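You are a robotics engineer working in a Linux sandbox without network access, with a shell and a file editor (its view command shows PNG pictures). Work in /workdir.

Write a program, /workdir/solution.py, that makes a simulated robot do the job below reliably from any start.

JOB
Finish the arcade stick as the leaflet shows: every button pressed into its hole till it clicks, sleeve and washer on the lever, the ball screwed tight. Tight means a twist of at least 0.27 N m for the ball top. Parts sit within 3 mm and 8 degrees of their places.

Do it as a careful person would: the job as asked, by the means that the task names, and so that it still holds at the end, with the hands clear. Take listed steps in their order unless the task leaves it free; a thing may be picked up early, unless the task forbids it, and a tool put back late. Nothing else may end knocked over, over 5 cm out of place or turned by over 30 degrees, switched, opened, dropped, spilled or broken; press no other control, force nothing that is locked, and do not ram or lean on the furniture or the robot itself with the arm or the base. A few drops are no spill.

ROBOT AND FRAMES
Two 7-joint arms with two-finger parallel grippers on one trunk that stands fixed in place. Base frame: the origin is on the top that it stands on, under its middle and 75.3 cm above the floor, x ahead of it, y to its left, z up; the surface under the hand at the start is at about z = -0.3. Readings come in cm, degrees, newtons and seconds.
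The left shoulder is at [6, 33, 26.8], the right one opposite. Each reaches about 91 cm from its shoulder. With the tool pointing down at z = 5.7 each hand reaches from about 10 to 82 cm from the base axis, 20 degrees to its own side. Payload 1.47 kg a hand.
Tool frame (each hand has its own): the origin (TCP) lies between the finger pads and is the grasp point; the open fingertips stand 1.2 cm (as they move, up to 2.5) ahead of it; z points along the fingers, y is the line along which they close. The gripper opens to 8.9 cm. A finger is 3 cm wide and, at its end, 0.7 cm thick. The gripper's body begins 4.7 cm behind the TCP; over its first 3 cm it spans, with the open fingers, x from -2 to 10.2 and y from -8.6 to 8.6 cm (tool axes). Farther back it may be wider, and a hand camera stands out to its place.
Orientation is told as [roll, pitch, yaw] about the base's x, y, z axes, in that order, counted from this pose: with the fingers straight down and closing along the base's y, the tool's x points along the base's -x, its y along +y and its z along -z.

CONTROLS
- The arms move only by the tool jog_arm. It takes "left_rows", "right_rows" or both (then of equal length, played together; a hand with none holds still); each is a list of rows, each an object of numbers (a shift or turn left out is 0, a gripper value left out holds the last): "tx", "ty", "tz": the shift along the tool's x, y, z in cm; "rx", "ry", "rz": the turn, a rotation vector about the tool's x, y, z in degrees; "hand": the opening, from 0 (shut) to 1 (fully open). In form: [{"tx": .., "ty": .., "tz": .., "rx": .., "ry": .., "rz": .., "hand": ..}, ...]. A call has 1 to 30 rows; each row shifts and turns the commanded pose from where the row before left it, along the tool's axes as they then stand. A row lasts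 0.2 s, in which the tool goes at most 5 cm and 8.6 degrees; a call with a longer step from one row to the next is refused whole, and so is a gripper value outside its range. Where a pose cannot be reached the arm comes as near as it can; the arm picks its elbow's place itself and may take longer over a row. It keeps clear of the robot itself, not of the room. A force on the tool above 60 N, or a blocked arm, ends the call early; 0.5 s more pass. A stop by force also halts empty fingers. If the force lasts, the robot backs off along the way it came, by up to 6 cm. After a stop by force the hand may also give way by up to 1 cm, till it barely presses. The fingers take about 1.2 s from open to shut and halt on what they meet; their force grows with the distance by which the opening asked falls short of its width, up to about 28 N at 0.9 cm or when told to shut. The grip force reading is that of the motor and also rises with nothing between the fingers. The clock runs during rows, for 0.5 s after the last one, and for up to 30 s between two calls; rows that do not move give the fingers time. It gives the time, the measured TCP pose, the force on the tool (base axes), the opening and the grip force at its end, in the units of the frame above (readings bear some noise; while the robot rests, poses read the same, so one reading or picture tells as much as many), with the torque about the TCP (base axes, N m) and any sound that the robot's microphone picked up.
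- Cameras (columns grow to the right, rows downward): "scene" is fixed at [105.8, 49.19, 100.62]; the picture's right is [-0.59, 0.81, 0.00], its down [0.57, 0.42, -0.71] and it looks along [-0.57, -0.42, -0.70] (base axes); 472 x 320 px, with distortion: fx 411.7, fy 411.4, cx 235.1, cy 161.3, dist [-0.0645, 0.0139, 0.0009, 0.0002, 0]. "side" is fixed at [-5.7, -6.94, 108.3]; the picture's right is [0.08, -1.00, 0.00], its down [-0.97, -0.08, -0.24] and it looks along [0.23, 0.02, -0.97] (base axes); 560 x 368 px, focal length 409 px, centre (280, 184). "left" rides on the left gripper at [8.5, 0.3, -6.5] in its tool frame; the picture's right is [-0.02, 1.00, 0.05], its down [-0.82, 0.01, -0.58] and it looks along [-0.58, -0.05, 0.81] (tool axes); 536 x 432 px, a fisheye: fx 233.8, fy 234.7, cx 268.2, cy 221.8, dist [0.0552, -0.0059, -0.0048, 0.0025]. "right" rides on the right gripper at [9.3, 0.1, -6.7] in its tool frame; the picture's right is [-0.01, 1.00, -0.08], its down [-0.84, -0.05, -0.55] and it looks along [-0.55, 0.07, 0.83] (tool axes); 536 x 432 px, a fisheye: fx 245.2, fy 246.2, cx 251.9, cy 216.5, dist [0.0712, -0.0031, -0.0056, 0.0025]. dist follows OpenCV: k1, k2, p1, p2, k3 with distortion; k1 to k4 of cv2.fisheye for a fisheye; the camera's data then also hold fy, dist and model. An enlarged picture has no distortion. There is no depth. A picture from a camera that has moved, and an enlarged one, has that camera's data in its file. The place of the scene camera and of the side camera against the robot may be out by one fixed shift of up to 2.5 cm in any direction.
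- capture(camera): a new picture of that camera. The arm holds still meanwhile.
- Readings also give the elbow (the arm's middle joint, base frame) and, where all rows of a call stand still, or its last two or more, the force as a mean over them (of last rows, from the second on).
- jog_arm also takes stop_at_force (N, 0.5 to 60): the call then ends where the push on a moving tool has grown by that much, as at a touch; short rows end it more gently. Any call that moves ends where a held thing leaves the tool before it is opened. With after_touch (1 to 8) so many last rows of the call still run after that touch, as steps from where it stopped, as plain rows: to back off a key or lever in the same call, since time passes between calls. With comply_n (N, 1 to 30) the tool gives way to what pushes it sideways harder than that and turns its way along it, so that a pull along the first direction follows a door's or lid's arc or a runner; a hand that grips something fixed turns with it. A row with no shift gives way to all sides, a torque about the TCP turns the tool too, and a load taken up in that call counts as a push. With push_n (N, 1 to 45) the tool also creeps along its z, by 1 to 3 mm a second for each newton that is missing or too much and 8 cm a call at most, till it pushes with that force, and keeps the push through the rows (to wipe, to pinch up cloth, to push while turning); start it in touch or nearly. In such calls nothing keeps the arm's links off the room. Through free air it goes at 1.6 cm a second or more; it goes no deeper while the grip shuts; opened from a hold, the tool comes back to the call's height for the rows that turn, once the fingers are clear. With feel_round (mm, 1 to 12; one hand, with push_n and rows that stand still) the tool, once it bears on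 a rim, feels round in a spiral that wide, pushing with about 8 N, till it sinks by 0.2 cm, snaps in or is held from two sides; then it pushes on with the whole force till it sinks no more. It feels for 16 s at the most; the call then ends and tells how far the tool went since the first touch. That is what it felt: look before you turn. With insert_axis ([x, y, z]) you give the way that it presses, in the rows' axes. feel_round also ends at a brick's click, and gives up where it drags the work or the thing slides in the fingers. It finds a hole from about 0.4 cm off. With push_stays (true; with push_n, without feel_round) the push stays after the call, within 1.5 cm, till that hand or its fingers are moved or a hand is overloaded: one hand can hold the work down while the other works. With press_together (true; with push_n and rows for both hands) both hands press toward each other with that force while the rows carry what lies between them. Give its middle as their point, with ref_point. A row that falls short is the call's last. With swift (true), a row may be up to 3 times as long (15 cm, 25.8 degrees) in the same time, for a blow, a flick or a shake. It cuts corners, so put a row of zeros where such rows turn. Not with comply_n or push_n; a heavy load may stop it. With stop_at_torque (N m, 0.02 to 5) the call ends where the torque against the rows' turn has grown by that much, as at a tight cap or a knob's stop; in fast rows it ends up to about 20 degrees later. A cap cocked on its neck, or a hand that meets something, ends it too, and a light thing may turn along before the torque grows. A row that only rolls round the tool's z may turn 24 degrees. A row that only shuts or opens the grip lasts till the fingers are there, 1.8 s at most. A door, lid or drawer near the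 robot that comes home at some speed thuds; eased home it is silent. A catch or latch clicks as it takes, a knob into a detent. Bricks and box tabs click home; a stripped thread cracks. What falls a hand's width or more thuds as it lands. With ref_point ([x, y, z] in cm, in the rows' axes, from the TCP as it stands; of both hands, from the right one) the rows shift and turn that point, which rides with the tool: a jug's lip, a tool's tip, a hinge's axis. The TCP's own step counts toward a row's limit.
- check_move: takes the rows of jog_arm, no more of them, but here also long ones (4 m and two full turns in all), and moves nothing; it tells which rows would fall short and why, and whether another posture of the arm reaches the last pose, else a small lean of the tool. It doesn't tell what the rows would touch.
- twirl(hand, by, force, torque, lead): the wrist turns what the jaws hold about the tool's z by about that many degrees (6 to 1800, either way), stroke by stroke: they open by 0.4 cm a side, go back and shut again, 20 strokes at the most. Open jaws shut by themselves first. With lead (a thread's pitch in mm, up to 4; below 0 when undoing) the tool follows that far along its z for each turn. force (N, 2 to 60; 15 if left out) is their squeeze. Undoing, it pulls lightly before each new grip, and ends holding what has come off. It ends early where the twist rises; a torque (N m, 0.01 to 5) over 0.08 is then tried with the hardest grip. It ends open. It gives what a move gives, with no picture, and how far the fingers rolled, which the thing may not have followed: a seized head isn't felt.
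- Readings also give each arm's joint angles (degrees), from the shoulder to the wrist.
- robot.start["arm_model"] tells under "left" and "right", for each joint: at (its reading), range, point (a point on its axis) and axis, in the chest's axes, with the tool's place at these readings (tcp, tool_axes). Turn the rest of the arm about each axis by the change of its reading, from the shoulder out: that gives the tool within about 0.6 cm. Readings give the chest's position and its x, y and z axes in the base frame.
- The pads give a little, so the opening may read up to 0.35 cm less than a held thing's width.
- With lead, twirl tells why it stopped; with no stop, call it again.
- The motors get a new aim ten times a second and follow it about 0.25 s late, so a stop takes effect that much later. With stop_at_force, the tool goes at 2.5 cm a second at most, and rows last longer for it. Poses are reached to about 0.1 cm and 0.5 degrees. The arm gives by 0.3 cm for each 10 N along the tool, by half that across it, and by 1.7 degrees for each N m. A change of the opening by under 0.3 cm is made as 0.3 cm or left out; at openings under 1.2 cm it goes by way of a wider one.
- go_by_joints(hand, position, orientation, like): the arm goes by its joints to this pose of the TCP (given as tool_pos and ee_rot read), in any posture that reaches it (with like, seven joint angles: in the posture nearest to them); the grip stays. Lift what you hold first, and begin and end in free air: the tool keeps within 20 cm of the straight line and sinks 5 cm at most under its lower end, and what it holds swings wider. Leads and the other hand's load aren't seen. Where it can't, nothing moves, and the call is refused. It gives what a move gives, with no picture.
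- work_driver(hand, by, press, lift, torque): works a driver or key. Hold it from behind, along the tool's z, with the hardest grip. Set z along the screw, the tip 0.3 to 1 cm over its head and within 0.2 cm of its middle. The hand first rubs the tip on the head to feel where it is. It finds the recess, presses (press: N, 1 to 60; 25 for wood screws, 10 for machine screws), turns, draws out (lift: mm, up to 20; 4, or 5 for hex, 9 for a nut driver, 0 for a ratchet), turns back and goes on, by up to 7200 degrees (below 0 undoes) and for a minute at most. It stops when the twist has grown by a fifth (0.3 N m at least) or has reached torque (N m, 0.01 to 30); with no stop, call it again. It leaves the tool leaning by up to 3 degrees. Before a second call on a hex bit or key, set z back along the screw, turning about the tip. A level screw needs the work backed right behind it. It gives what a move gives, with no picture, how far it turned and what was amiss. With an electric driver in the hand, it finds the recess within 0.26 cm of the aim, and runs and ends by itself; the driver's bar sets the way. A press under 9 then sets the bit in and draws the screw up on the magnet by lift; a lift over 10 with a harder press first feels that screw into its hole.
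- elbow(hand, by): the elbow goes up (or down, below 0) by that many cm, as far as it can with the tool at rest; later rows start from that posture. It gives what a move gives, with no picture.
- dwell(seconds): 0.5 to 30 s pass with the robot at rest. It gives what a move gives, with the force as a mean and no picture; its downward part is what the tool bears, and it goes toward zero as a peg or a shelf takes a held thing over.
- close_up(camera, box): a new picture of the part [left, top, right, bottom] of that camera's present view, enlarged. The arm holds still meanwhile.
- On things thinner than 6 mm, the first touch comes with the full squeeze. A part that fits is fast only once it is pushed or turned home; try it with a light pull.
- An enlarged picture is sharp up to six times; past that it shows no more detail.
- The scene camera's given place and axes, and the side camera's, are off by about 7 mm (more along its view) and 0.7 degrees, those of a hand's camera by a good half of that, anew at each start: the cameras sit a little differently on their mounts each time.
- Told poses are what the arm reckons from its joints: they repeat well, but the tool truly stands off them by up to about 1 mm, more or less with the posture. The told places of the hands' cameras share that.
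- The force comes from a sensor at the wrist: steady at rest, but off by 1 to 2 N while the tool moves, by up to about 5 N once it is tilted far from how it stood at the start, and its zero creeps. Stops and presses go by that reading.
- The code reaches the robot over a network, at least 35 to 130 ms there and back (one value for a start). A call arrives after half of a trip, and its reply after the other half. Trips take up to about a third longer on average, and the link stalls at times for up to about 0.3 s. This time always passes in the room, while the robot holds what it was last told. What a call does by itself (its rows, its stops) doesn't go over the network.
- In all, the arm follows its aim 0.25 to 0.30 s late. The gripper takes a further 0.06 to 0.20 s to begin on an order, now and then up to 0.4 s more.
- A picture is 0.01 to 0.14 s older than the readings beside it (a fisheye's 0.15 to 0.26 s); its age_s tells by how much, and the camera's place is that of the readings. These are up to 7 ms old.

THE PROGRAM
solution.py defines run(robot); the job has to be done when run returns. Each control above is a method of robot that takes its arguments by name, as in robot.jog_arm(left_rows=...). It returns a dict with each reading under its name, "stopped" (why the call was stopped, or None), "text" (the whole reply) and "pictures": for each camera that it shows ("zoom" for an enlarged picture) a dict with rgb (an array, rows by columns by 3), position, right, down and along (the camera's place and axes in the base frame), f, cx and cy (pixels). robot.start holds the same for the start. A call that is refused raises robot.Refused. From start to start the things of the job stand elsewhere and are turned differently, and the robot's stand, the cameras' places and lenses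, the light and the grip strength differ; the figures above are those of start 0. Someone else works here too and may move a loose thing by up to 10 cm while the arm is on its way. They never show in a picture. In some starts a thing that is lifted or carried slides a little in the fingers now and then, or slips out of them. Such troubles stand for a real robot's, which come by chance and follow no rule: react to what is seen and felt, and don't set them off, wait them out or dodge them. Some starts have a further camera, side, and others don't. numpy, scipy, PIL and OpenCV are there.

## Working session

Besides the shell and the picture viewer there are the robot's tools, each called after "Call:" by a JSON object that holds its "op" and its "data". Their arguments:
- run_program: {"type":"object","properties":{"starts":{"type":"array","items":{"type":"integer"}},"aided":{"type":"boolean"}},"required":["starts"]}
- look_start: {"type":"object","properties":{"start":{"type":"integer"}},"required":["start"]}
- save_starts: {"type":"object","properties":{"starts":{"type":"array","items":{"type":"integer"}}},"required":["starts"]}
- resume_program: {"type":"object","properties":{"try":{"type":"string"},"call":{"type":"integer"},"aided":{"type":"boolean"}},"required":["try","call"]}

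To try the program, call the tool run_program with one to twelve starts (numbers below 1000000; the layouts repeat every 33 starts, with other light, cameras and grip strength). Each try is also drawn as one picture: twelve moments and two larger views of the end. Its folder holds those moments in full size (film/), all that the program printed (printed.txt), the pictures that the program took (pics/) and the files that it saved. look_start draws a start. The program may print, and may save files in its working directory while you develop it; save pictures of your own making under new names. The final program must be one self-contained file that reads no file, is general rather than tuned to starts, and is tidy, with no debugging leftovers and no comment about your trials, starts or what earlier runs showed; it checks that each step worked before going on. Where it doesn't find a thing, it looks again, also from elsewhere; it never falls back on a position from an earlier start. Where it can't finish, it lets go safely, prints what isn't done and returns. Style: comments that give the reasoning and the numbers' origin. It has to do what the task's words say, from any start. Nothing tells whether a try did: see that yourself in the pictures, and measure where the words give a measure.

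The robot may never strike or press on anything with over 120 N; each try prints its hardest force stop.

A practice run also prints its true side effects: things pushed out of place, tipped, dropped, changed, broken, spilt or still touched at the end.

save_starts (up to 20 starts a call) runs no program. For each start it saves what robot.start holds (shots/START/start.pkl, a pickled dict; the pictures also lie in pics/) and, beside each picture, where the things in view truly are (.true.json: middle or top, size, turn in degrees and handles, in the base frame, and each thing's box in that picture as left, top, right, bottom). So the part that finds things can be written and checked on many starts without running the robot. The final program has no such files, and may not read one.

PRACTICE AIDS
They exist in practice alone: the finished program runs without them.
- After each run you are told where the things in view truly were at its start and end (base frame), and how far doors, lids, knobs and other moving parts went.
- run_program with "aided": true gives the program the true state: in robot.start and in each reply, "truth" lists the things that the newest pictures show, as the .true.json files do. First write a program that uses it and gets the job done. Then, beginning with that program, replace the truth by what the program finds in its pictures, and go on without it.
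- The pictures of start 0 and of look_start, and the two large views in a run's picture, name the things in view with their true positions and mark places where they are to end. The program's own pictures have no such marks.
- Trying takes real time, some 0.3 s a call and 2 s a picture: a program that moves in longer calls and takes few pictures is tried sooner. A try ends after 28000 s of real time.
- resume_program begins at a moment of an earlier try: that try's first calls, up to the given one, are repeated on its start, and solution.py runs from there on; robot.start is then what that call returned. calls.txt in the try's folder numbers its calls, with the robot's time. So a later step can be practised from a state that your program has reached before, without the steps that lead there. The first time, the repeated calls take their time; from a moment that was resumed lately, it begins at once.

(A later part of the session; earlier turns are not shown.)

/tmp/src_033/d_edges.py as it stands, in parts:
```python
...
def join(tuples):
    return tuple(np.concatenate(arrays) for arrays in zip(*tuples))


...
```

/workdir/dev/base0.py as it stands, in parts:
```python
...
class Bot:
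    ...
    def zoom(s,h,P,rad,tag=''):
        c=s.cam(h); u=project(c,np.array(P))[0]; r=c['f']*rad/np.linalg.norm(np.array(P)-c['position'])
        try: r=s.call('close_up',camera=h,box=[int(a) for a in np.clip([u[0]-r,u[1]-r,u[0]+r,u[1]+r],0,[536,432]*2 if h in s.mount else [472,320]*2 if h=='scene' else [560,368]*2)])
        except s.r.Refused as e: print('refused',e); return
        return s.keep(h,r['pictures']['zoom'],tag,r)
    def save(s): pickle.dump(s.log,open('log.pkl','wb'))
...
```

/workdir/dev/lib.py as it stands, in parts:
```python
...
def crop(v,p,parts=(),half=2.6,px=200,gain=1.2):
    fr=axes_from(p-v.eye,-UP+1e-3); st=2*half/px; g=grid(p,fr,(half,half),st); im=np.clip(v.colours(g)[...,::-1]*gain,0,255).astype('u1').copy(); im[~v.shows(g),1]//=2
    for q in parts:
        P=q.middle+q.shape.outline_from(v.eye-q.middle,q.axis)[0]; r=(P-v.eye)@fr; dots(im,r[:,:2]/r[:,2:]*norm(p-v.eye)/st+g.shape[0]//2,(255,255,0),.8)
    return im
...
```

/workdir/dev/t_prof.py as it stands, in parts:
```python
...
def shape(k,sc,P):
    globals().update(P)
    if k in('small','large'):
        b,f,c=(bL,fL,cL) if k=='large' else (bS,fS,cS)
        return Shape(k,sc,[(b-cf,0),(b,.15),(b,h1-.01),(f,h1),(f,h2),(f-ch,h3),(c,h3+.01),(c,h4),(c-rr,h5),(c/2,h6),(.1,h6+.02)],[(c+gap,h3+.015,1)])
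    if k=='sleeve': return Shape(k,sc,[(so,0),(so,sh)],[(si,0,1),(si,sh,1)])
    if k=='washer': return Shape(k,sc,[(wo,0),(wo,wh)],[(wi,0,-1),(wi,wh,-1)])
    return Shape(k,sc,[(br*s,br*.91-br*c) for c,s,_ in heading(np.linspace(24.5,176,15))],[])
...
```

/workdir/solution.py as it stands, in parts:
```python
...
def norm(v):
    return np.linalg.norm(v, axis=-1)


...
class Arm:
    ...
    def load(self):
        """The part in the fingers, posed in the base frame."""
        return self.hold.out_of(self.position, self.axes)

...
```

```bash
cd /workdir; cat > /tmp/mont.py <<'E'
import sys,glob,os
from PIL import Image, ImageDraw
d,lo,hi,out=sys.argv[1],int(sys.argv[2]),int(sys.argv[3]),sys.argv[4]
fs=[f for f in sorted(glob.glob(d+'/pics/*.png')) if lo<=int(os.path.basename(f).split('_')[0])<=hi]
W,H,C=250,200,6
im=Image.new('RGB',(W*C,H*((len(fs)+C-1)//C)))
for i,f in enumerate(fs):
    p=Image.open(f).convert('RGB'); p.thumbnail((W,H))
    ImageDraw.Draw(p).text((3,3),os.path.basename(f),fill=(255,255,0))
    im.paste(p,(i%C*W,i//C*H))
im.save(out); print(len(fs))
E
python3 /tmp/mont.py runs/036_start71056 540 632 /tmp/m56.png; ls runs/036_start71007/pics | grep png | tr '\n' ' ' | tail -c 1100; echo; sed -n 535,620p runs/036_start71007/calls.txt | tr '\n' ';'
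```

```text
40
oom.png 371_zoom.png 378_zoom.png 379_zoom.png 396_zoom.png 403_zoom.png 404_zoom.png 411_zoom.png 412_zoom.png 430_zoom.png 438_zoom.png 439_zoom.png 444_zoom.png 445_zoom.png 464_zoom.png 473_zoom.png 474_zoom.png 479_zoom.png 480_zoom.png 495_zoom.png 502_zoom.png 503_zoom.png 508_zoom.png 509_zoom.png 525_zoom.png 532_zoom.png 533_zoom.png 539_zoom.png 540_zoom.png 554_zoom.png 562_zoom.png 563_zoom.png 568_zoom.png 569_zoom.png 585_zoom.png 593_zoom.png 594_zoom.png 597_left.png 600_zoom.png 601_zoom.png 604_left.png 607_zoom.png 608_zoom.png 611_left.png 615_zoom.png 616_zoom.png 619_left.png 622_zoom.png 623_zoom.png 626_left.png 630_zoom.png 636_zoom.png 639_zoom.png 640_zoom.png 643_zoom.png 644_zoom.png 647_zoom.png 648_zoom.png 652_zoom.png 660_zoom.png 661_zoom.png 668_zoom.png 669_zoom.png 675_zoom.png 683_zoom.png 684_zoom.png 690_zoom.png 691_zoom.png 695_zoom.png 703_zoom.png 704_zoom.png 714_zoom.png 715_zoom.png 720_zoom.png 722_zoom.png 731_zoom.png 732_zoom.png 736_zoom.png 738_zoom.png 747_zoom.png 748_zoom.png 751_zoom.png 753_zoom.png 761_zoom.png 762_zoom.png 
535 782.4 s go_by_joints;536 784.5 s jog_arm;537 784.6 s close_up;538 786.0 s jog_arm;539 789.0 s jog_arm;540 790.4 s jog_arm;541 792.2 s jog_arm;542 794.4 s go_by_joints;543 796.2 s go_by_joints;544 797.4 s jog_arm;545 797.5 s close_up;546 797.7 s close_up;547 799.8 s go_by_joints;548 801.0 s jog_arm;549 801.1 s capture;550 804.1 s go_by_joints;551 805.4 s jog_arm;552 805.4 s close_up;553 805.6 s close_up;554 807.7 s go_by_joints;555 808.9 s jog_arm;556 809.0 s capture;557 812.1 s go_by_joints;558 813.3 s jog_arm;559 813.4 s close_up;560 813.5 s close_up;561 815.5 s go_by_joints;562 816.7 s jog_arm;563 816.8 s capture;564 820.1 s go_by_joints;565 821.4 s jog_arm;566 821.4 s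 close_up;567 821.6 s close_up;568 823.5 s go_by_joints;569 824.8 s jog_arm;570 824.9 s capture;571 828.0 s go_by_joints;572 829.2 s jog_arm;573 829.3 s close_up;574 829.4 s close_up;575 831.4 s go_by_joints;576 832.6 s jog_arm;577 832.7 s capture;578 835.4 s dwell;579 838.1 s go_by_joints;580 839.3 s jog_arm;581 839.4 s close_up;582 840.7 s jog_arm;583 843.5 s jog_arm;584 846.0 s jog_arm;585 847.2 s jog_arm;586 849.0 s jog_arm;587 849.1 s close_up;588 851.3 s go_by_joints;589 852.5 s jog_arm;590 852.5 s close_up;591 852.7 s close_up;592 855.2 s go_by_joints;593 856.4 s jog_arm;594 856.5 s close_up;595 856.7 s close_up;596 859.6 s go_by_joints;597 860.8 s jog_arm;598 860.9 s close_up;599 861.0 s close_up;600 881.8 s go_by_joints;601 883.0 s jog_arm;602 883.1 s close_up;603 884.4 s jog_arm;604 887.4 s jog_arm;605 888.7 s jog_arm;606 890.5 s jog_arm;607 893.7 s go_by_joints;608 895.8 s go_by_joints;609 897.0 s jog_arm;610 897.1 s close_up;611 897.3 s close_up;612 898.9 s jog_arm;613 905.8 s jog_arm;614 926.2 s jog_arm;615 928.2 s jog_arm;616 930.0 s jog_arm;617 930.1 s close_up;618 930.3 s close_up;619 932.7 s go_by_joints;620 933.9 s jog_arm;
```

View /tmp/m56.png

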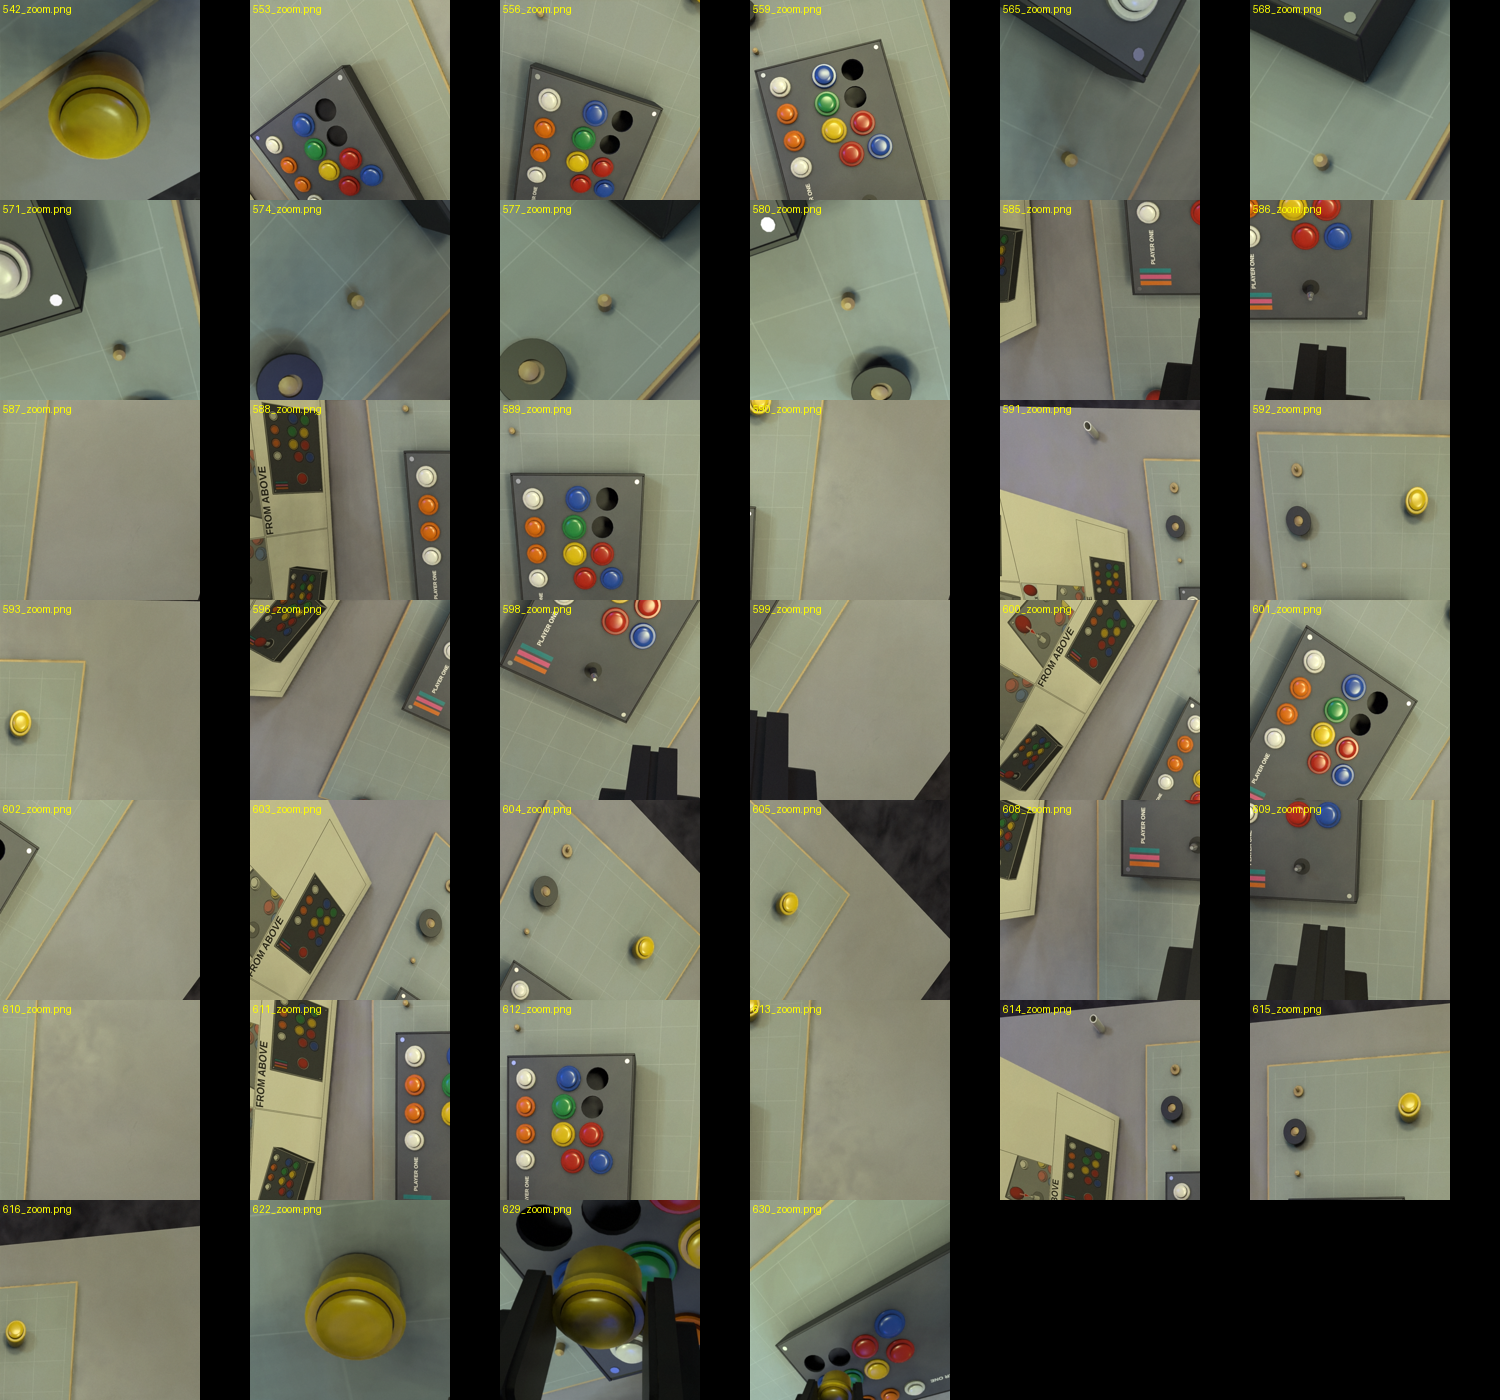

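```bash
cd /workdir; python3 /tmp/mont.py runs/036_start71007 583 705 /tmp/m07.png
```

```text
37
```

View /tmp/m07.png

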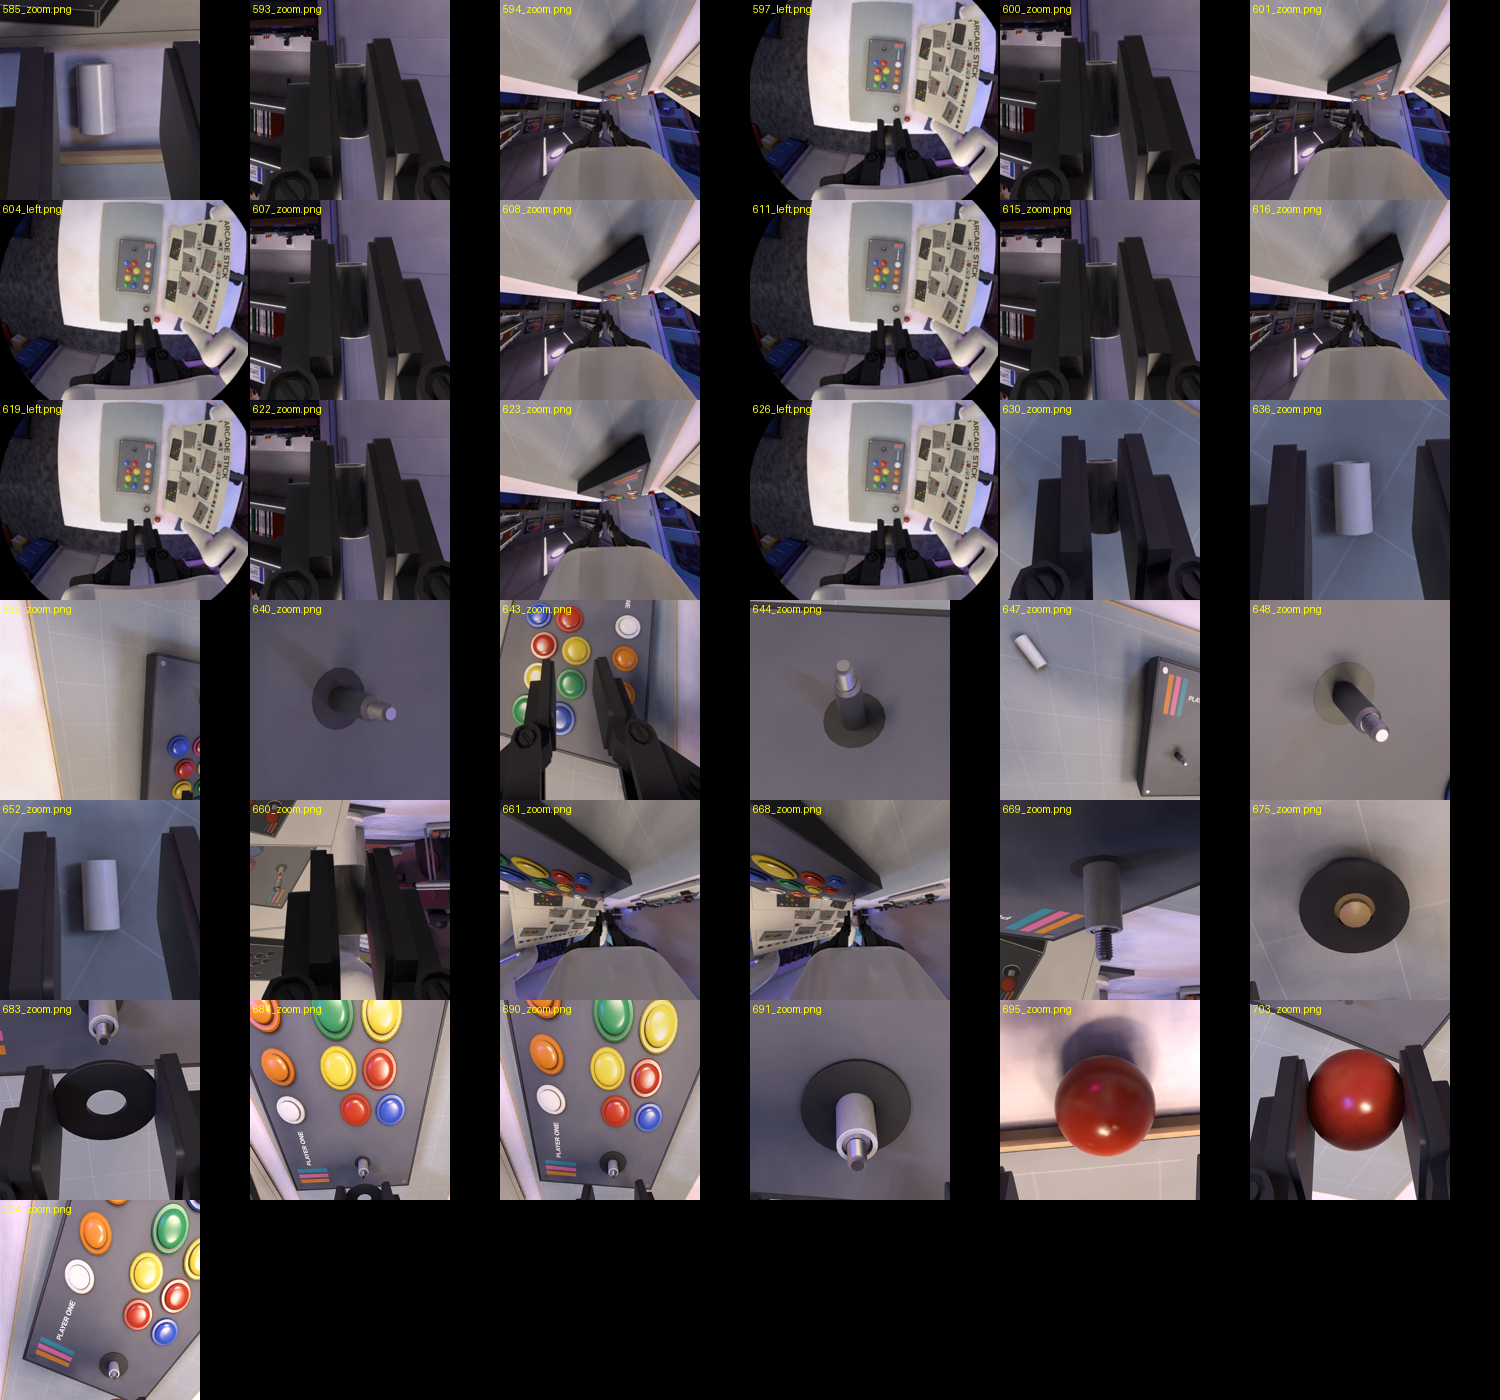

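```bash
cd /workdir; grep -l "does not get it over" runs/0[23]*/log.txt runs/0[23]*/printed.txt 2>/dev/null; for d in runs/03[1-6]_start*; do echo "$d captures $(grep -c capture $d/calls.txt) late-captures $(awk '$1>200 && /capture/' $d/calls.txt | wc -l) dwell $(grep -c dwell $d/calls.txt) calls $(wc -l < $d/calls.txt)"; done
```

```text
runs/031_start3004 captures 27 late-captures 0 dwell 0 calls 622
runs/031_start3005 captures 26 late-captures 0 dwell 0 calls 623
runs/031_start3008 captures 26 late-captures 0 dwell 0 calls 738
runs/031_start3011 captures 26 late-captures 0 dwell 4 calls 604
runs/031_start3013 captures 26 late-captures 0 dwell 0 calls 676
runs/031_start3016 captures 27 late-captures 0 dwell 0 calls 581
runs/031_start3024 captures 26 late-captures 0 dwell 0 calls 634
runs/031_start3026 captures 26 late-captures 0 dwell 0 calls 632
runs/031_start3029 captures 26 late-captures 0 dwell 0 calls 646
runs/031_start3032 captures 26 late-captures 0 dwell 0 calls 718
runs/031_start3033 captures 47 late-captures 21 dwell 0 calls 912
runs/031_start59 captures 26 late-captures 0 dwell 0 calls 619
runs/032_start3011 captures 28 late-captures 2 dwell 1 calls 607
runs/033_start4026 captures 26 late-captures 0 dwell 0 calls 635
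runs/033_start4029 captures 47 late-captures 21 dwell 0 calls 978
runs/033_start4030 captures 26 late-captures 0 dwell 0 calls 647
runs/033_start4032 captures 26 late-captures 0 dwell 0 calls 619
runs/033_start4034 captures 26 late-captures 0 dwell 0 calls 660
runs/033_start4035 captures 26 late-captures 0 dwell 0 calls 624
runs/033_start4037 captures 26 late-captures 0 dwell 0 calls 640
runs/033_start4040 captures 26 late-captures 0 dwell 0 calls 611
runs/033_start4041 captures 26 late-captures 0 dwell 0 calls 643
runs/033_start4042 captures 26 late-captures 0 dwell 0 calls 636
runs/033_start4051 captures 26 late-captures 0 dwell 0 calls 848
runs/033_start4057 captures 26 late-captures 0 dwell 0 calls 669
runs/034_start4051 captures 28 late-captures 2 dwell 0 calls 820
runs/035_start4060 captures 27 late-captures 0 dwell 0 calls 646
runs/035_start4062 captures 26 late-captures 0 dwell 0 calls 612
runs/035_start4071 captures 26 late-captures 0 dwell 0 calls 623
runs/035_start4076 captures 26 late-captures 0 dwell 0 calls 613
runs/035_start4077 captures 26 late-captures 0 dwell 0 calls 654
runs/035_start4078 captures 26 late-captures 0 dwell 0 calls 625
runs/035_start4081 captures 26 late-captures 0 dwell 0 calls 691
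runs/035_start4083 captures 26 late-captures 0 dwell 0 calls 639
runs/035_start4084 captures 26 late-captures 0 dwell 0 calls 826
runs/035_start4086 captures 26 late-captures 0 dwell 1 calls 628
runs/035_start4089 captures 26 late-captures 0 dwell 0 calls 647
runs/035_start4091 captures 26 late-captures 0 dwell 0 calls 619
runs/036_start71000 captures 26 late-captures 0 dwell 0 calls 668
runs/036_start71007 captures 31 late-captures 5 dwell 1 calls 709
runs/036_start71014 captures 26 late-captures 0 dwell 0 calls 635
runs/036_start71021 captures 26 late-captures 0 dwell 0 calls 616
runs/036_start71035 captures 26 late-captures 0 dwell 0 calls 696
runs/036_start71042 captures 26 late-captures 0 dwell 0 calls 626
runs/036_start71049 captures 26 late-captures 0 dwell 0 calls 667
runs/036_start71056 captures 26 late-captures 0 dwell 1 calls 738
runs/036_start71063 captures 26 late-captures 0 dwell 0 calls 638
runs/036_start71070 captures 26 late-captures 0 dwell 0 calls 652
runs/036_start71077 captures 26 late-captures 0 dwell 0 calls 657
```

```bash
cd /workdir; for d in runs/036_start*; do echo "== $d"; awk '$1>140{c=substr($4,1,1); if($4=="close_up")c="Z"; if($4=="capture")c="C"; if($4=="jog_arm")c="."; if($4=="twirl")c="T"; if($4=="dwell")c="D"; printf "%s",c}' $d/calls.txt; echo; done; sed -n 1358,1373p solution.py; sed -n 650,706p solution.py; sed -n 1724,1800p solution.py
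```

```text
== runs/036_start71000
.CZ.CZZZZZZZg.g.Zgg.Zgg.Z.g.Zg.Z..g..g.Zg.Z..g..g.Z....gg.ZZ....ZZ........g..g.Z...g.ZZg.ZZg.ZZg.Zg.Zg.Zg.Zg..g.Z....gg.ZZ....ZZ........g.g.Z....g.ZZ....ZZ..........g.Z....g.ZZ....ZZ........g..g.Z....g.ZZ....ZZ.g..........gg.Z....gg.ZZ....ZZ.........g..g.Z....gg.ZZ....ZZ.g..........g.Z....g.ZZ....ZZ.g.........g..g.Z....gg.ZZ....ZZ.g..........g.Z....g.ZZ.....ZZ.g.........g..g.Z....g.ZZ....ZZ.g.........gg.Z....gg.ZZ....ZZ.g........g..g.Z....gg.ZZ.....ZZ.g.Z....g.ZZ.....ZZg.Z.....g.ZZ..T.T.T..ZZ.g.Z.Z..T.T.T.ZZg.Z.Z..T.T.ZZg.
== runs/036_start71007
CZZZZZZZg..g.Zg.Z..g..g.Zg.Z...g.Z....g.ZZ.....ZZ...........g.Z....gg.ZZ....ZZ.g.........g..g.Z....gg.ZZ....ZZ...........g..g.Z....g.ZZ.....ZZ..........g.Z....gg.ZZ....ZZ..........g..g.Z....g.ZZ.....ZZ..........g..g.Z....g.ZZ.....ZZ.g.........g..g.Z....gg.ZZ....ZZ.g..........g..g.Z....gg.ZZ....ZZ...........g.Z....g.ZZ....ZZ.g..........g.Z....g.ZZ....ZZ...........g.Z....g.ZZ....ZZ.g..........g.Z....gg.ZZg.Cg.ZZg.Cg.ZZg.Cg.ZZg.Cg.ZZg.CDg.Z.....Zg.ZZg.ZZg.ZZg.Z....gg.ZZ.....ZZg..g.Z....gg.ZZ.....ZZ.g.Z....g.ZZ..T.T.T..ZZ.g.Z.Z..T.T.T.ZZg.Z.Z..T.T.T.ZZg.Z.Z..T.T.ZZg.
== runs/036_start71014
.CZZZZZZZZg.g.Zg.Zg.Zg..g.Zg.Z..g..g.Zg.Z...g.Z....g.ZZ....ZZ........gg.Z....gg.ZZ....ZZ.g.......g.Z....g.ZZ....ZZ.......g..g.Z....gg.ZZ.....ZZg.g.......g.Z....gg.ZZ....ZZ.g.......g.Z....gg.ZZ....ZZ.g.......g.Z....gg.ZZ....ZZ.g.......g.Z....gg.ZZ....ZZ.g......g..g.Z....gg.ZZ....ZZg.g.......g.Z....gg.ZZ....ZZ.g.......g.Z....g.ZZ....ZZ........gg.Z....gg.ZZ....ZZ........gg.Z....gg.ZZ.....ZZ.g.Z....g.ZZ.....ZZ.gg.Z....gg.Z.....Zgg.Z....g.g.g.Zg.Zg.g.ZZ...T.T.T..ZZ.g.ZZ..T.T.T.ZZg.ZZ..T.T.T.ZZg.
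== runs/036_start71021
ZZZZZZZZg.g.Zg.Zg.Z.g.Zg.Z..g..g.Zg.Z...gg.Z....gg.ZZ.....ZZ.g......g..g.Z....gg.ZZ....ZZg.g........g.Z....g.ZZ....ZZ.g.......g.Z....gg.ZZ....ZZ.g........gg.Z....gg.ZZ....ZZ.........ggg.Z....gg.ZZ.....ZZ.g.........g.Z....g.ZZ....ZZ.g........g.Z....g.ZZ....ZZ.g.......g..g.Z....g.ZZ.....ZZg.g.......g..g.Z....g.ZZ....ZZg.g.........gg.Z....g.ZZ....ZZ.g........g.Z....gg.ZZ....ZZ.g.........g.Z....g.ZZ.....ZZ.g.Z....g.ZZ.....ZZ.g.Z....g.ZZ..T.T.T..ZZ.g.ZZ..T.T.T.ZZg.ZZ..T.T.ZZg.
== runs/036_start71035
ZZZZZZ.g.Zg.Z..g..g.Zg.Z...g.Z....gg.ZZ....ZZ...........g.Z....g.ZZ....ZZ...........g..g.Z....g.ZZ....ZZ.g..........g..g.Zg.g.Zg.Zg.Zg.Zg.Zg.Z.g.Zg.Z....g.Zgg.Z.....Z.Z.....g.Zg.Zg.Zg.g.Z....gg.ZZ.....ZZ...........g.Z....g.ZZ.....ZZ...........g.Z....g.ZZ....ZZ..........g..g.Z....gg.ZZ....ZZ...........g..g.Z....g.ZZ....ZZ.g...........gg.Z....g.ZZ.....ZZ..........g..g.Z....gg.ZZ....ZZ............g.Z....g.ZZg.ZZ....ZZ...........g..g.Z....gg.ZZ.....ZZ.g..........g.Z....g.ZZ.....ZZg..g.Z....g.ZZ.....ZZg..g.Z....g.ZZ..T.T.T..ZZ.g.ZZ..T.T.T.ZZg.ZZ..T.T.ZZg.
== runs/036_start71042
ZZZZZ.g.Zg.Z..g..g.Zg.Z..g..g.Z....g.ZZ....ZZ.g.......g..g.Z....g.ZZ....ZZ.g........g.Z....gg.ZZ....ZZ.g.........gg.Z....gg.ZZ....ZZ.g.........g..g.Z....gg.ZZ....ZZ..........g..g.Z....gg.ZZ....ZZ.........g..g.Z....gg.ZZ....ZZ.g.........g.Z....gg.ZZ....ZZ.g.........g..g.Z....gg.ZZ....ZZg.g.........g.Z....g.ZZ....ZZ.g.........g.Z....gg.ZZ.....ZZ.g..........g.Z....g.ZZ....ZZ.g.........g..g.Z....gg.ZZ.....ZZ.g.Z....gg.ZZ.....ZZg..g.Z....g.ZZ..T.T.T..ZZ.g.Z.Z..T.T.T.ZZg.Z.Z..T.T.T..ZZg.
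== runs/036_start71049
ZZZZZg.g.Zg.Zg.Zg..g.Zgg.Z..g..gg.Zg.Z...gg.Z....gg.ZZ.....ZZ.g.........gg..g.Z....g.ZZ.....ZZ..........g.Z....g.Zg.Zg.Zg..g.Z....g.ZZ....ZZ.g........g..gg.Z....gg.ZZ....ZZ...........g.Z....g.ZZ....ZZ...........g.Z....g.ZZ.....ZZ.g.........g..gg.Z....gg.ZZ....ZZ...........gg.Z....ggg.ZZ....ZZ...........g.Z....gg.ZZ....ZZ...........ggg.Z....ggg.ZZ....ZZ.g..........g.Z.....gg.ZZ....ZZ.g...........ggg.Z....ggg.ZZ.....ZZ...........g.Z....g.ZZ.....ZZ.g.Z....g.ZZ.....ZZ.gg.Z....g.ZZ..T.T.T..ZZ.gg.ZZ..T.T.T.ZZgg.ZZ..T.T.T..ZZgg.
== runs/036_start71056
.CZZZZZZg.g.Zg.Zg.Zg.g.Zg.Zg.Z.g.Zg.Z..g..g.Zg.Z...g.Z....gg.ZZ.....ZZ.g.......g.Z....g.ZZ....ZZ.g......g..g.Z....g.ZZ....ZZ.g.......g.Z....g.ZZ.....ZZ.g.......g.Z....g.Z.....Zg..g.Z....gg.Z.....Zgg.Z....g.ZZ....ZZ........g.Z....g.ZZ....ZZ.g......g.g.Z....gg.ZZ....ZZ........g.Z....g.ZZ.....ZZ.......g..g.Z....g.ZZ....ZZ........g.Z....gg.ZZ....ZZ.g.......g.Z....gDg.g.Zg.Zg.Zg.g.Zg.Zg.Zg.Zg.Zg.Zg.g.ZZZZZZZZZg.ZZZZZZZZZg.ZZZZZZZZZg..g.Z....g.ZZ.....ZZ.g......g..g.Z....g.ZZ.....ZZ.......g..g.Z....g.ZZ.....ZZg..g.Z....gg.ZZ.....ZZ.g.Z....g.ZZ..T.T.T..ZZ.g.Z.Z..T.T.T.ZZg.Z.Z..T.T.T.ZZg.Z.Z..T..ZZg.
== runs/036_start71063
Z.CZZZZZZZg.Zg.Zg.Z.g.Zg.Z..g..g.Zg.Z..g..g.Z....g.ZZ....ZZ.g.........g..g.Z....g.ZZ.....ZZ.g.........g..g.Z....g.ZZ....ZZ.g..........g.Z....g.ZZ....ZZ.g..........g.Z....gg.ZZ....ZZ..........g..g.Z....g.ZZ.....ZZ.g..........g.Z....gg.ZZ....ZZ.g.........g..g.Z....gg.ZZ....ZZ.g..........g.Z....g.ZZ....ZZ.g..........g.Z....g.ZZ....ZZ..........g..g.Z....g.ZZ....ZZ..........g..gg.Z....g.ZZ....ZZ.g..........g.Z....g.ZZ.....ZZ.g.Z....g.ZZ.....ZZ.g.Z....g.ZZ..T.T.T..ZZ.g.Z.Z..T.T.T.ZZg.Z.Z..T.T.T.ZZg.
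== runs/036_start71070
ZZZZZZZg..g.Zg.Z..g..g.Zg.Z...g.Z....gg.ZZ.....ZZ.g...........g.Z....g.ZZ....ZZ.g.........g..g.Z....g.ZZ....ZZ.g.........g..g.Z....gg.ZZ.....ZZ.g..........g.Z....gg.ZZ....ZZ.g.........g..g.Z....g.ZZ....ZZ...........g..g.Z....gg.Z.....Zg..g.Z....g.ZZ....ZZ............g.Z....gg.ZZ.....ZZ...........g.Z....g.ZZ....ZZ..........g.g.Z....gg.ZZ....ZZ...........g.Z....gg.ZZ.....ZZ.g...........gg.Z....gg.ZZ....ZZ.g...........g.Z....g.ZZ.....ZZ.g.Z....gg.ZZ.....ZZ.g.Z....g.ZZ...T.T.T..ZZ.g.ZZ..T.T.T.ZZg.ZZ..T.T.T.ZZg.
== runs/036_start71077
Z.CZZZZZZZZZg..g.Zg.Z..g..g.Zg.Z..g..g.Z....gg.ZZ....ZZ...........g..g.Z....g.ZZ....ZZ.g..........g..g.Z....gg.ZZ....ZZ.g..........g..g.Z....g.ZZ....ZZ.g..........g.Z....gg.ZZ....ZZ.g..........gg.Z....gg.ZZ.....ZZ.g..........g.Z....gg.ZZ.....ZZ...........g.Z....g.ZZ....ZZ..........g..g.Zg.Zg.Zg.Zg.Z....gg.ZZ....ZZg.g...........g.Z....gg.ZZ.....ZZ.g...........g.Z....g.ZZ....ZZ.g..........g.Z....gg.ZZ.....ZZ.g.........g..g.Z....gg.ZZ.....ZZg..g.Z....g.ZZ.....ZZ.g.Z....g.ZZ...T.T.T..ZZ.g.ZZ..T.T.T.ZZg.ZZ..T.T..ZZg.
    def look(self, arm, place=None, radius=None):
        """A picture from where the hand is: whole, or enlarged round a place."""
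        picture = None
        if place is not None:
            camera = Camera(arm)
            rim = circle(0, radius, 12)[0]
            pixels = camera.project(place + np.vstack([rim, 2.5 * unit(rim) @ camera.rows]))
            pixels = np.clip(pixels, 0, camera.size).astype(int)
            low, high = pixels.min(axis=0), pixels.max(axis=0)
            if min(high - low) > 12:
                box = [*low.tolist(), *high.tolist()]
                picture = self.robot.close_up(camera=arm.name, box=box)['pictures']['zoom']
        if picture is None:
            picture = self.robot.capture(camera=arm.name)['pictures'][arm.name]
        return View(arm, picture, np.vstack([each.balls() for each in self.arms]))

    def outline_from(self, eye):
        points, tangents, brighter = panel_outline(self.covered)
        rim = np.any(np.abs(points[:, :2]) > CASE_HALF - 0.01, axis=1)
        covered = np.any(norm(points[:, None] - HOLES[self.covered]) < 2.2, axis=1)
        points, tangents = self.at(points), tangents @ self.axes.T
        # The near rim has the case's equally dark wall behind it.
        clear = ~covered & ~(rim & (dot(np.cross(tangents, UP), eye - points) > -1))
        pieces = [(points[clear], tangents[clear], brighter[clear])]
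        for part in self.fitted:
            spokes, tangents, brighter = part.shape.outline_from(eye - part.middle, UP)
            above = np.flatnonzero((part.middle + spokes)[:, 2] > self.middle[2] - 0.005)[::3]
            pieces.append((part.middle + spokes[above], tangents[above], brighter[above]))
        return join(pieces)

    def refit(self, views):
        """Follows the case where it has slid a little."""
        return self.fit(views, (0.7, 0.4, 0.25, 0.15, 0.1), (0.5, 0.5, 0.02, 2, 1e-6))

    def fit(self, views, reaches, doubts, cameras=()):
        """Fits shift, yaw and scale to the views, and with them the given arms' camera mounts.

        Returns the share of the outline that lies on edges.
        """
        slips = np.zeros((len(views), 3))
        drift = np.concatenate([np.zeros(5), *slips] + [arm.lens_fix for arm in cameras])
        # Each told pose misplaces the case by about 1 mm a metre, which must not be blamed on the
        # mounts.  These are told to about 0.4 cm, twice that along the view, and 0.4 degrees.
        play = [norm(view.eye - self.middle) / 1000 if cameras else 1e-6 for view in views]
        doubts = [*doubts, *np.repeat(play, 3), *(0.4, 0.4, 0.8, 0.4, 0.4, 0.4) * len(cameras)]
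        for reach in reaches:
            equations = []
            for view, slip in zip(views, slips):
                view.correct(view.arm.lens_fix)
                points, tangents, brighter = self.outline_from(view.eye)
                spokes, points = points - self.middle, points + slip
                normals, offsets, weights = find_edges(view, points, tangents, reach, brighter)
                mount = np.hstack([-normals @ view.rows.T,
                                   np.radians(np.cross(points - view.eye, normals)) @ view.rows.T])
                rows = np.column_stack([normals, np.radians(np.cross(spokes, normals)[:, 2]),
                                        dot(spokes, normals),
                                        *[normals * (other is view) for other in views],
                                        *[mount * (arm is view.arm) for arm in cameras]])
                sharp = min(view.detail(self.middle) / 15, 1) ** 2
                equations.append((rows, offsets, weights * sharp, view.shows(points) * sharp))
            rows, offsets, weights, most = join(equations)
            step = solve(rows, offsets, weights, reach / 3, doubts, drift)
            drift += step
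            self.middle, self.axes = self.middle + step[:3], turn(step[3] * UP) @ self.axes
            self.scale *= 1 + step[4]
            slips += step[5:5 + slips.size].reshape(-1, 3)
            for arm, fix in zip(cameras, drift[5 + slips.size:].reshape(-1, 6)):
                arm.lens_fix = fix.copy()
        return np.sum(weights * (np.abs(offsets - rows @ step) < 0.06)) / max(most.sum(), 25)


# ------------------------------------------------------------------------------------ the bench

def holds(shape):
    """All holds of a shape, each with a cost for lying off the best place on the pads."""
    found, asides = [], (0, 0.7, -0.7, 1.1, -1.1)  # a pad reaches 1.5 cm to either side
    for lean in np.arange(-180, 180, 7.5):
        axis = turn([0, lean, 0]) @ -UP
        for (rank, depth), aside in itertools.product(enumerate(DEPTHS[shape.kind]), asides):
            waist = np.array([aside, 0, fingertip(2 * shape.radius) - depth])
            if depth > 0 or abs(axis[2]) > 0.6:  # level with the tips, half of it must reach inside
                found.append((rank + 4 * aside ** 2, Part(shape, waist - shape.waist * axis, axis)))
    if shape.kind in ('button', 'sleeve'):  # by its ends, if it has rolled up to a wall
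        for end, aside, depth in itertools.product((90, -90), (0, 1.1, -1.1), (0.6, 0.2, -0.1)):
            middle = np.array([aside, 0, fingertip(shape.height) - depth])
            found.append((12 + abs(aside) - 10 * depth, Part(shape, middle, heading(end))))
    return found


class Planner:
    """Chooses the arm, the hold and the tool's poses that take a part where it has to go."""

    def __init__(self, bench):
        self.bench, self.room = bench, bench.room
        self.shunned = []  # aims that led to trouble; a new try had better differ from them

    def aims(self, arm, hold, target, moving=None):
        """The free poses of the tool, round the target's axis, that have the hold there."""
        spins = heading(np.arange(0, 360, 10.0)) @ axes_from(target.axis, UP + 1e-6 * heading(0)).T
        axes = axes_from(target.axis, spins) @ axes_along(hold.axis).T
        axes = axes[(angle(axes[..., 2], -UP) < 95) & (np.abs(axes[:, 2, 1]) < 0.71)]
        if not len(axes):
            return []
        swivel, axes = np.repeat(arm.swivels, len(axes)), np.vstack([axes] * len(arm.swivels))
        position, way = target.middle - axes @ hold.middle, unit(across(UP, axes[..., 1]))
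        stages = position + np.array([0, 1.5, HOVER])[:, None, None] * way
        joints, slack = arm.inverse(stages, axes, swivel)
        slack = np.where(np.ptp(joints, axis=0).max(axis=1) < 40, slack.min(axis=0), -1)
        cost = lean_cost(angle(axes[..., 2], -UP)) + np.maximum(25 - slack, 0) / 8 + swivel / 28
        for bad in self.shunned:
            if bad.arm is arm:
                cost += np.maximum(3 - np.abs(joints[2] - bad.joints).max(axis=1) / 30, 0)
        # The fingers stand 0.6 cm off each side, or half of that where there is no more room.
        left, found = np.flatnonzero(slack > 6), []
        for extra, opening in enumerate(hold.width + np.array([1.2, 0.6]) if hold.shape else [0]):
            if not len(left):
                break
            of_hand, of_arm = self.room.gaps(arm, joints[:, left].reshape(-1, 7),
                                             arm.hand_balls(opening), (moving, *self.room.arms))
            gaps = np.c_[of_hand, of_arm].reshape(len(stages), len(left), -1).min(axis=0)
            fingers, body = gaps[:, :FINGERS].min(axis=1), gaps[:, FINGERS:].min(axis=1)
            tight = extra + 5 * np.maximum(0.5 - fingers, 0) + 2 * np.maximum(2 - body, 0)
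            free = (fingers > 0.12) & (body > 0.4)
            found += [Aim(cost[i] + more, arm, hold, target, position[i], axes[i], way[i],
                          joints[-1, i], opening) for i, more in zip(left[free], tight[free])]
            left = left[(fingers < 0.35) & (fingers > -0.2) & (body > 0.1)]
        return found

    def places(self, arm, hold, goal, moving=None):
        """The aims that have a hold at a goal, which is a seat or a pose that the part lies in."""
        def heading_cost(aim):
            if goal.shape.kind == 'ball':  # its strokes belong in the middle of the wrist's range
                return abs(aim.joints[6] - arm.side * STROKE / 2) / 25
            # With the camera over the case, it sees most of the panel.
            return angle(aim.axes[:, 0], self.bench.case.middle - goal.pose(0).foot) / 70

        if isinstance(goal, Part):
            ends = [goal, Part(goal.shape, goal.middle, -goal.axis)][:1 + goal.shape.two_way]
            aims = [aim for end in ends for aim in self.aims(arm, hold, end, moving)]
            # The camera has to see the part from above it, to measure it.
            eyes = [aim.position + HOVER * aim.way + aim.axes @ arm.eye for aim in aims]
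            hidden = ~self.bench.in_sight(goal.middle, np.reshape(eyes, (-1, 3)))
            return [aim._replace(cost=aim.cost + more) for aim, more in zip(aims, 6 * hidden)]
        for rank, height in enumerate(goal.releases if goal.takes(hold) else ()):
            aims = self.aims(arm, hold, goal.pose(height), moving)
            if aims:
                return [aim._replace(cost=aim.cost + 1.5 * rank + heading_cost(aim))
                        for aim in aims]
        return []
```

```bash
cd /workdir; cat > /tmp/mont2.py <<'E'
import sys,glob,os
from PIL import Image, ImageDraw
def pics(start, pattern, before, count):
    d=f'runs/036_start{start}'
    calls=[l.split() for l in open(d+'/calls.txt')]
    code={'close_up':'Z','capture':'C','jog_arm':'.','twirl':'T','dwell':'D','go_by_joints':'g'}
    s=''.join(code[c[3]] for c in calls)
    i=s.index(pattern,140)
    fs=[f for f in sorted(glob.glob(d+'/pics/*.png')) if not os.path.basename(f).startswith('000')]
    idx=[k for k,c in enumerate(s) if c in 'ZC']
    assert len(idx)==len(fs),(len(idx),len(fs))
    n=sum(k<i for k in idx)-before
    return [(fs[m],f'{start} call {idx[m]+1} {calls[idx[m]][1]}s') for m in range(n,n+count)]
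rows=pics(71000,'g.Z...g.ZZg.ZZg.ZZ',0,16)+pics(71035,'g.Zg.g.Zg.Zg.Zg.Zg.Zg.Z.g',0,16)+pics(71049,'g.Z....g.Zg.Zg.Zg',0,8)+pics(71077,'g.Zg.Zg.Zg.Zg.Z....',0,8)
W,H,C=195,195,8
im=Image.new('RGB',(W*C,H*((len(rows)+C-1)//C)))
for i,(f,t) in enumerate(rows):
    p=Image.open(f).convert('RGB'); p.thumbnail((W,H))
    ImageDraw.Draw(p).text((3,3),t,fill=(255,255,0))
    im.paste(p,(i%C*W,i//C*H))
im.save('/tmp/mrest.png')
E
python3 /tmp/mont2.py
```

```text
(no output)
```

View /tmp/mrest.png

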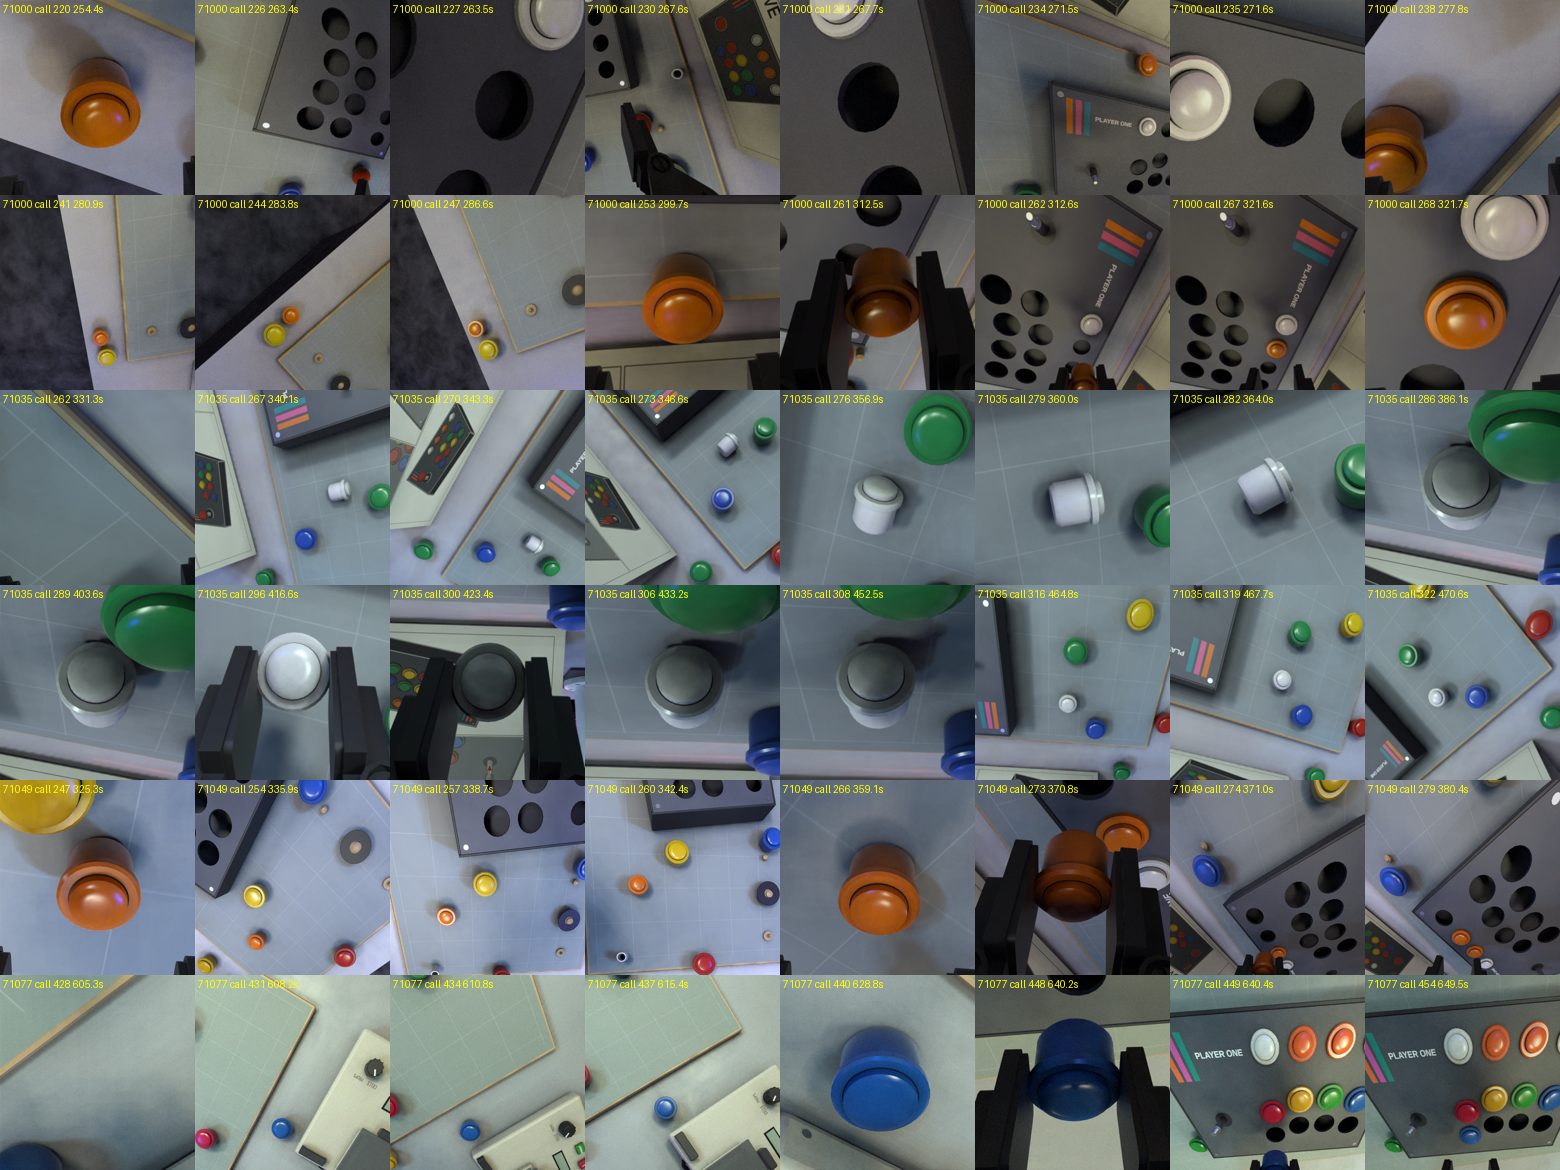

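```bash
cd /workdir; cat > /tmp/mont3.py <<'E'
import glob,os,json
import numpy as np, cv2
from PIL import Image, ImageDraw
W=258
im=Image.new('RGB',(W*6,W*4))
for i,d in enumerate(sorted(glob.glob('runs/036_start*'))):
    fs=sorted(glob.glob(d+'/pics/*zoom.png'))
    best=None
    for f in fs[:115]:
        a=cv2.imread(f); hsv=cv2.cvtColor(cv2.GaussianBlur(a,(0,0),1),cv2.COLOR_BGR2HSV)
        m=((hsv[...,1]>110)&(hsv[...,2]>45)).astype(np.uint8)
        m=cv2.erode(m,np.ones((3,3),np.uint8))
        n,lab,st,cen=cv2.connectedComponentsWithStats(m)
        ok=[k for k in range(1,n) if 25<st[k,4]<420 and 0.5<st[k,2]/st[k,3]<2 and st[k,4]>0.55*st[k,2]*st[k,3]]
        if len(ok)<7: continue
        c=cen[ok]; D=np.linalg.norm(c[:,None]-c,axis=2); cnt=(D<70).sum(1); k=cnt.argmax()
        mid=c[D[k]<70].mean(0)
        x,y=int(mid[0]),int(mid[1])
        if min(x,y,a.shape[1]-x,a.shape[0]-y)<70: continue
        meta=json.load(open(f[:-3]+'json'))
        if meta['along'][0]>-0.15: continue
        score=min(cnt[k],10)+np.median(st[np.array(ok)[D[k]<70],4])/1000
        if best is None or score>best[0]: best=(score,f,x,y)
    p=Image.open(fs[-2]).convert('RGB'); p.thumbnail((W,W)); ImageDraw.Draw(p).text((3,3),d[-5:]+' end',fill=(255,255,0))
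    im.paste(p,(i%3*2*W,i//3*W))
    if best:
        _,f,x,y=best
        q=Image.open(f).convert('RGB').crop((x-120,y-120,x+120,y+120)).resize((W,W),Image.LANCZOS)
        ImageDraw.Draw(q).text((3,3),d[-5:]+' leaflet',fill=(255,0,255))
        im.paste(q,((i%3*2+1)*W,i//3*W))
im.save('/tmp/mend.png')
E
python3 /tmp/mont3.py; for d in runs/036_start*; do cmp $d/solution.py solution.py; done; grep -n "^TIGHT" solution.py
```

```text
1886:TIGHT = 0.36  # N m: a third over the 0.27 that is asked for, as the sensor is a little off
```

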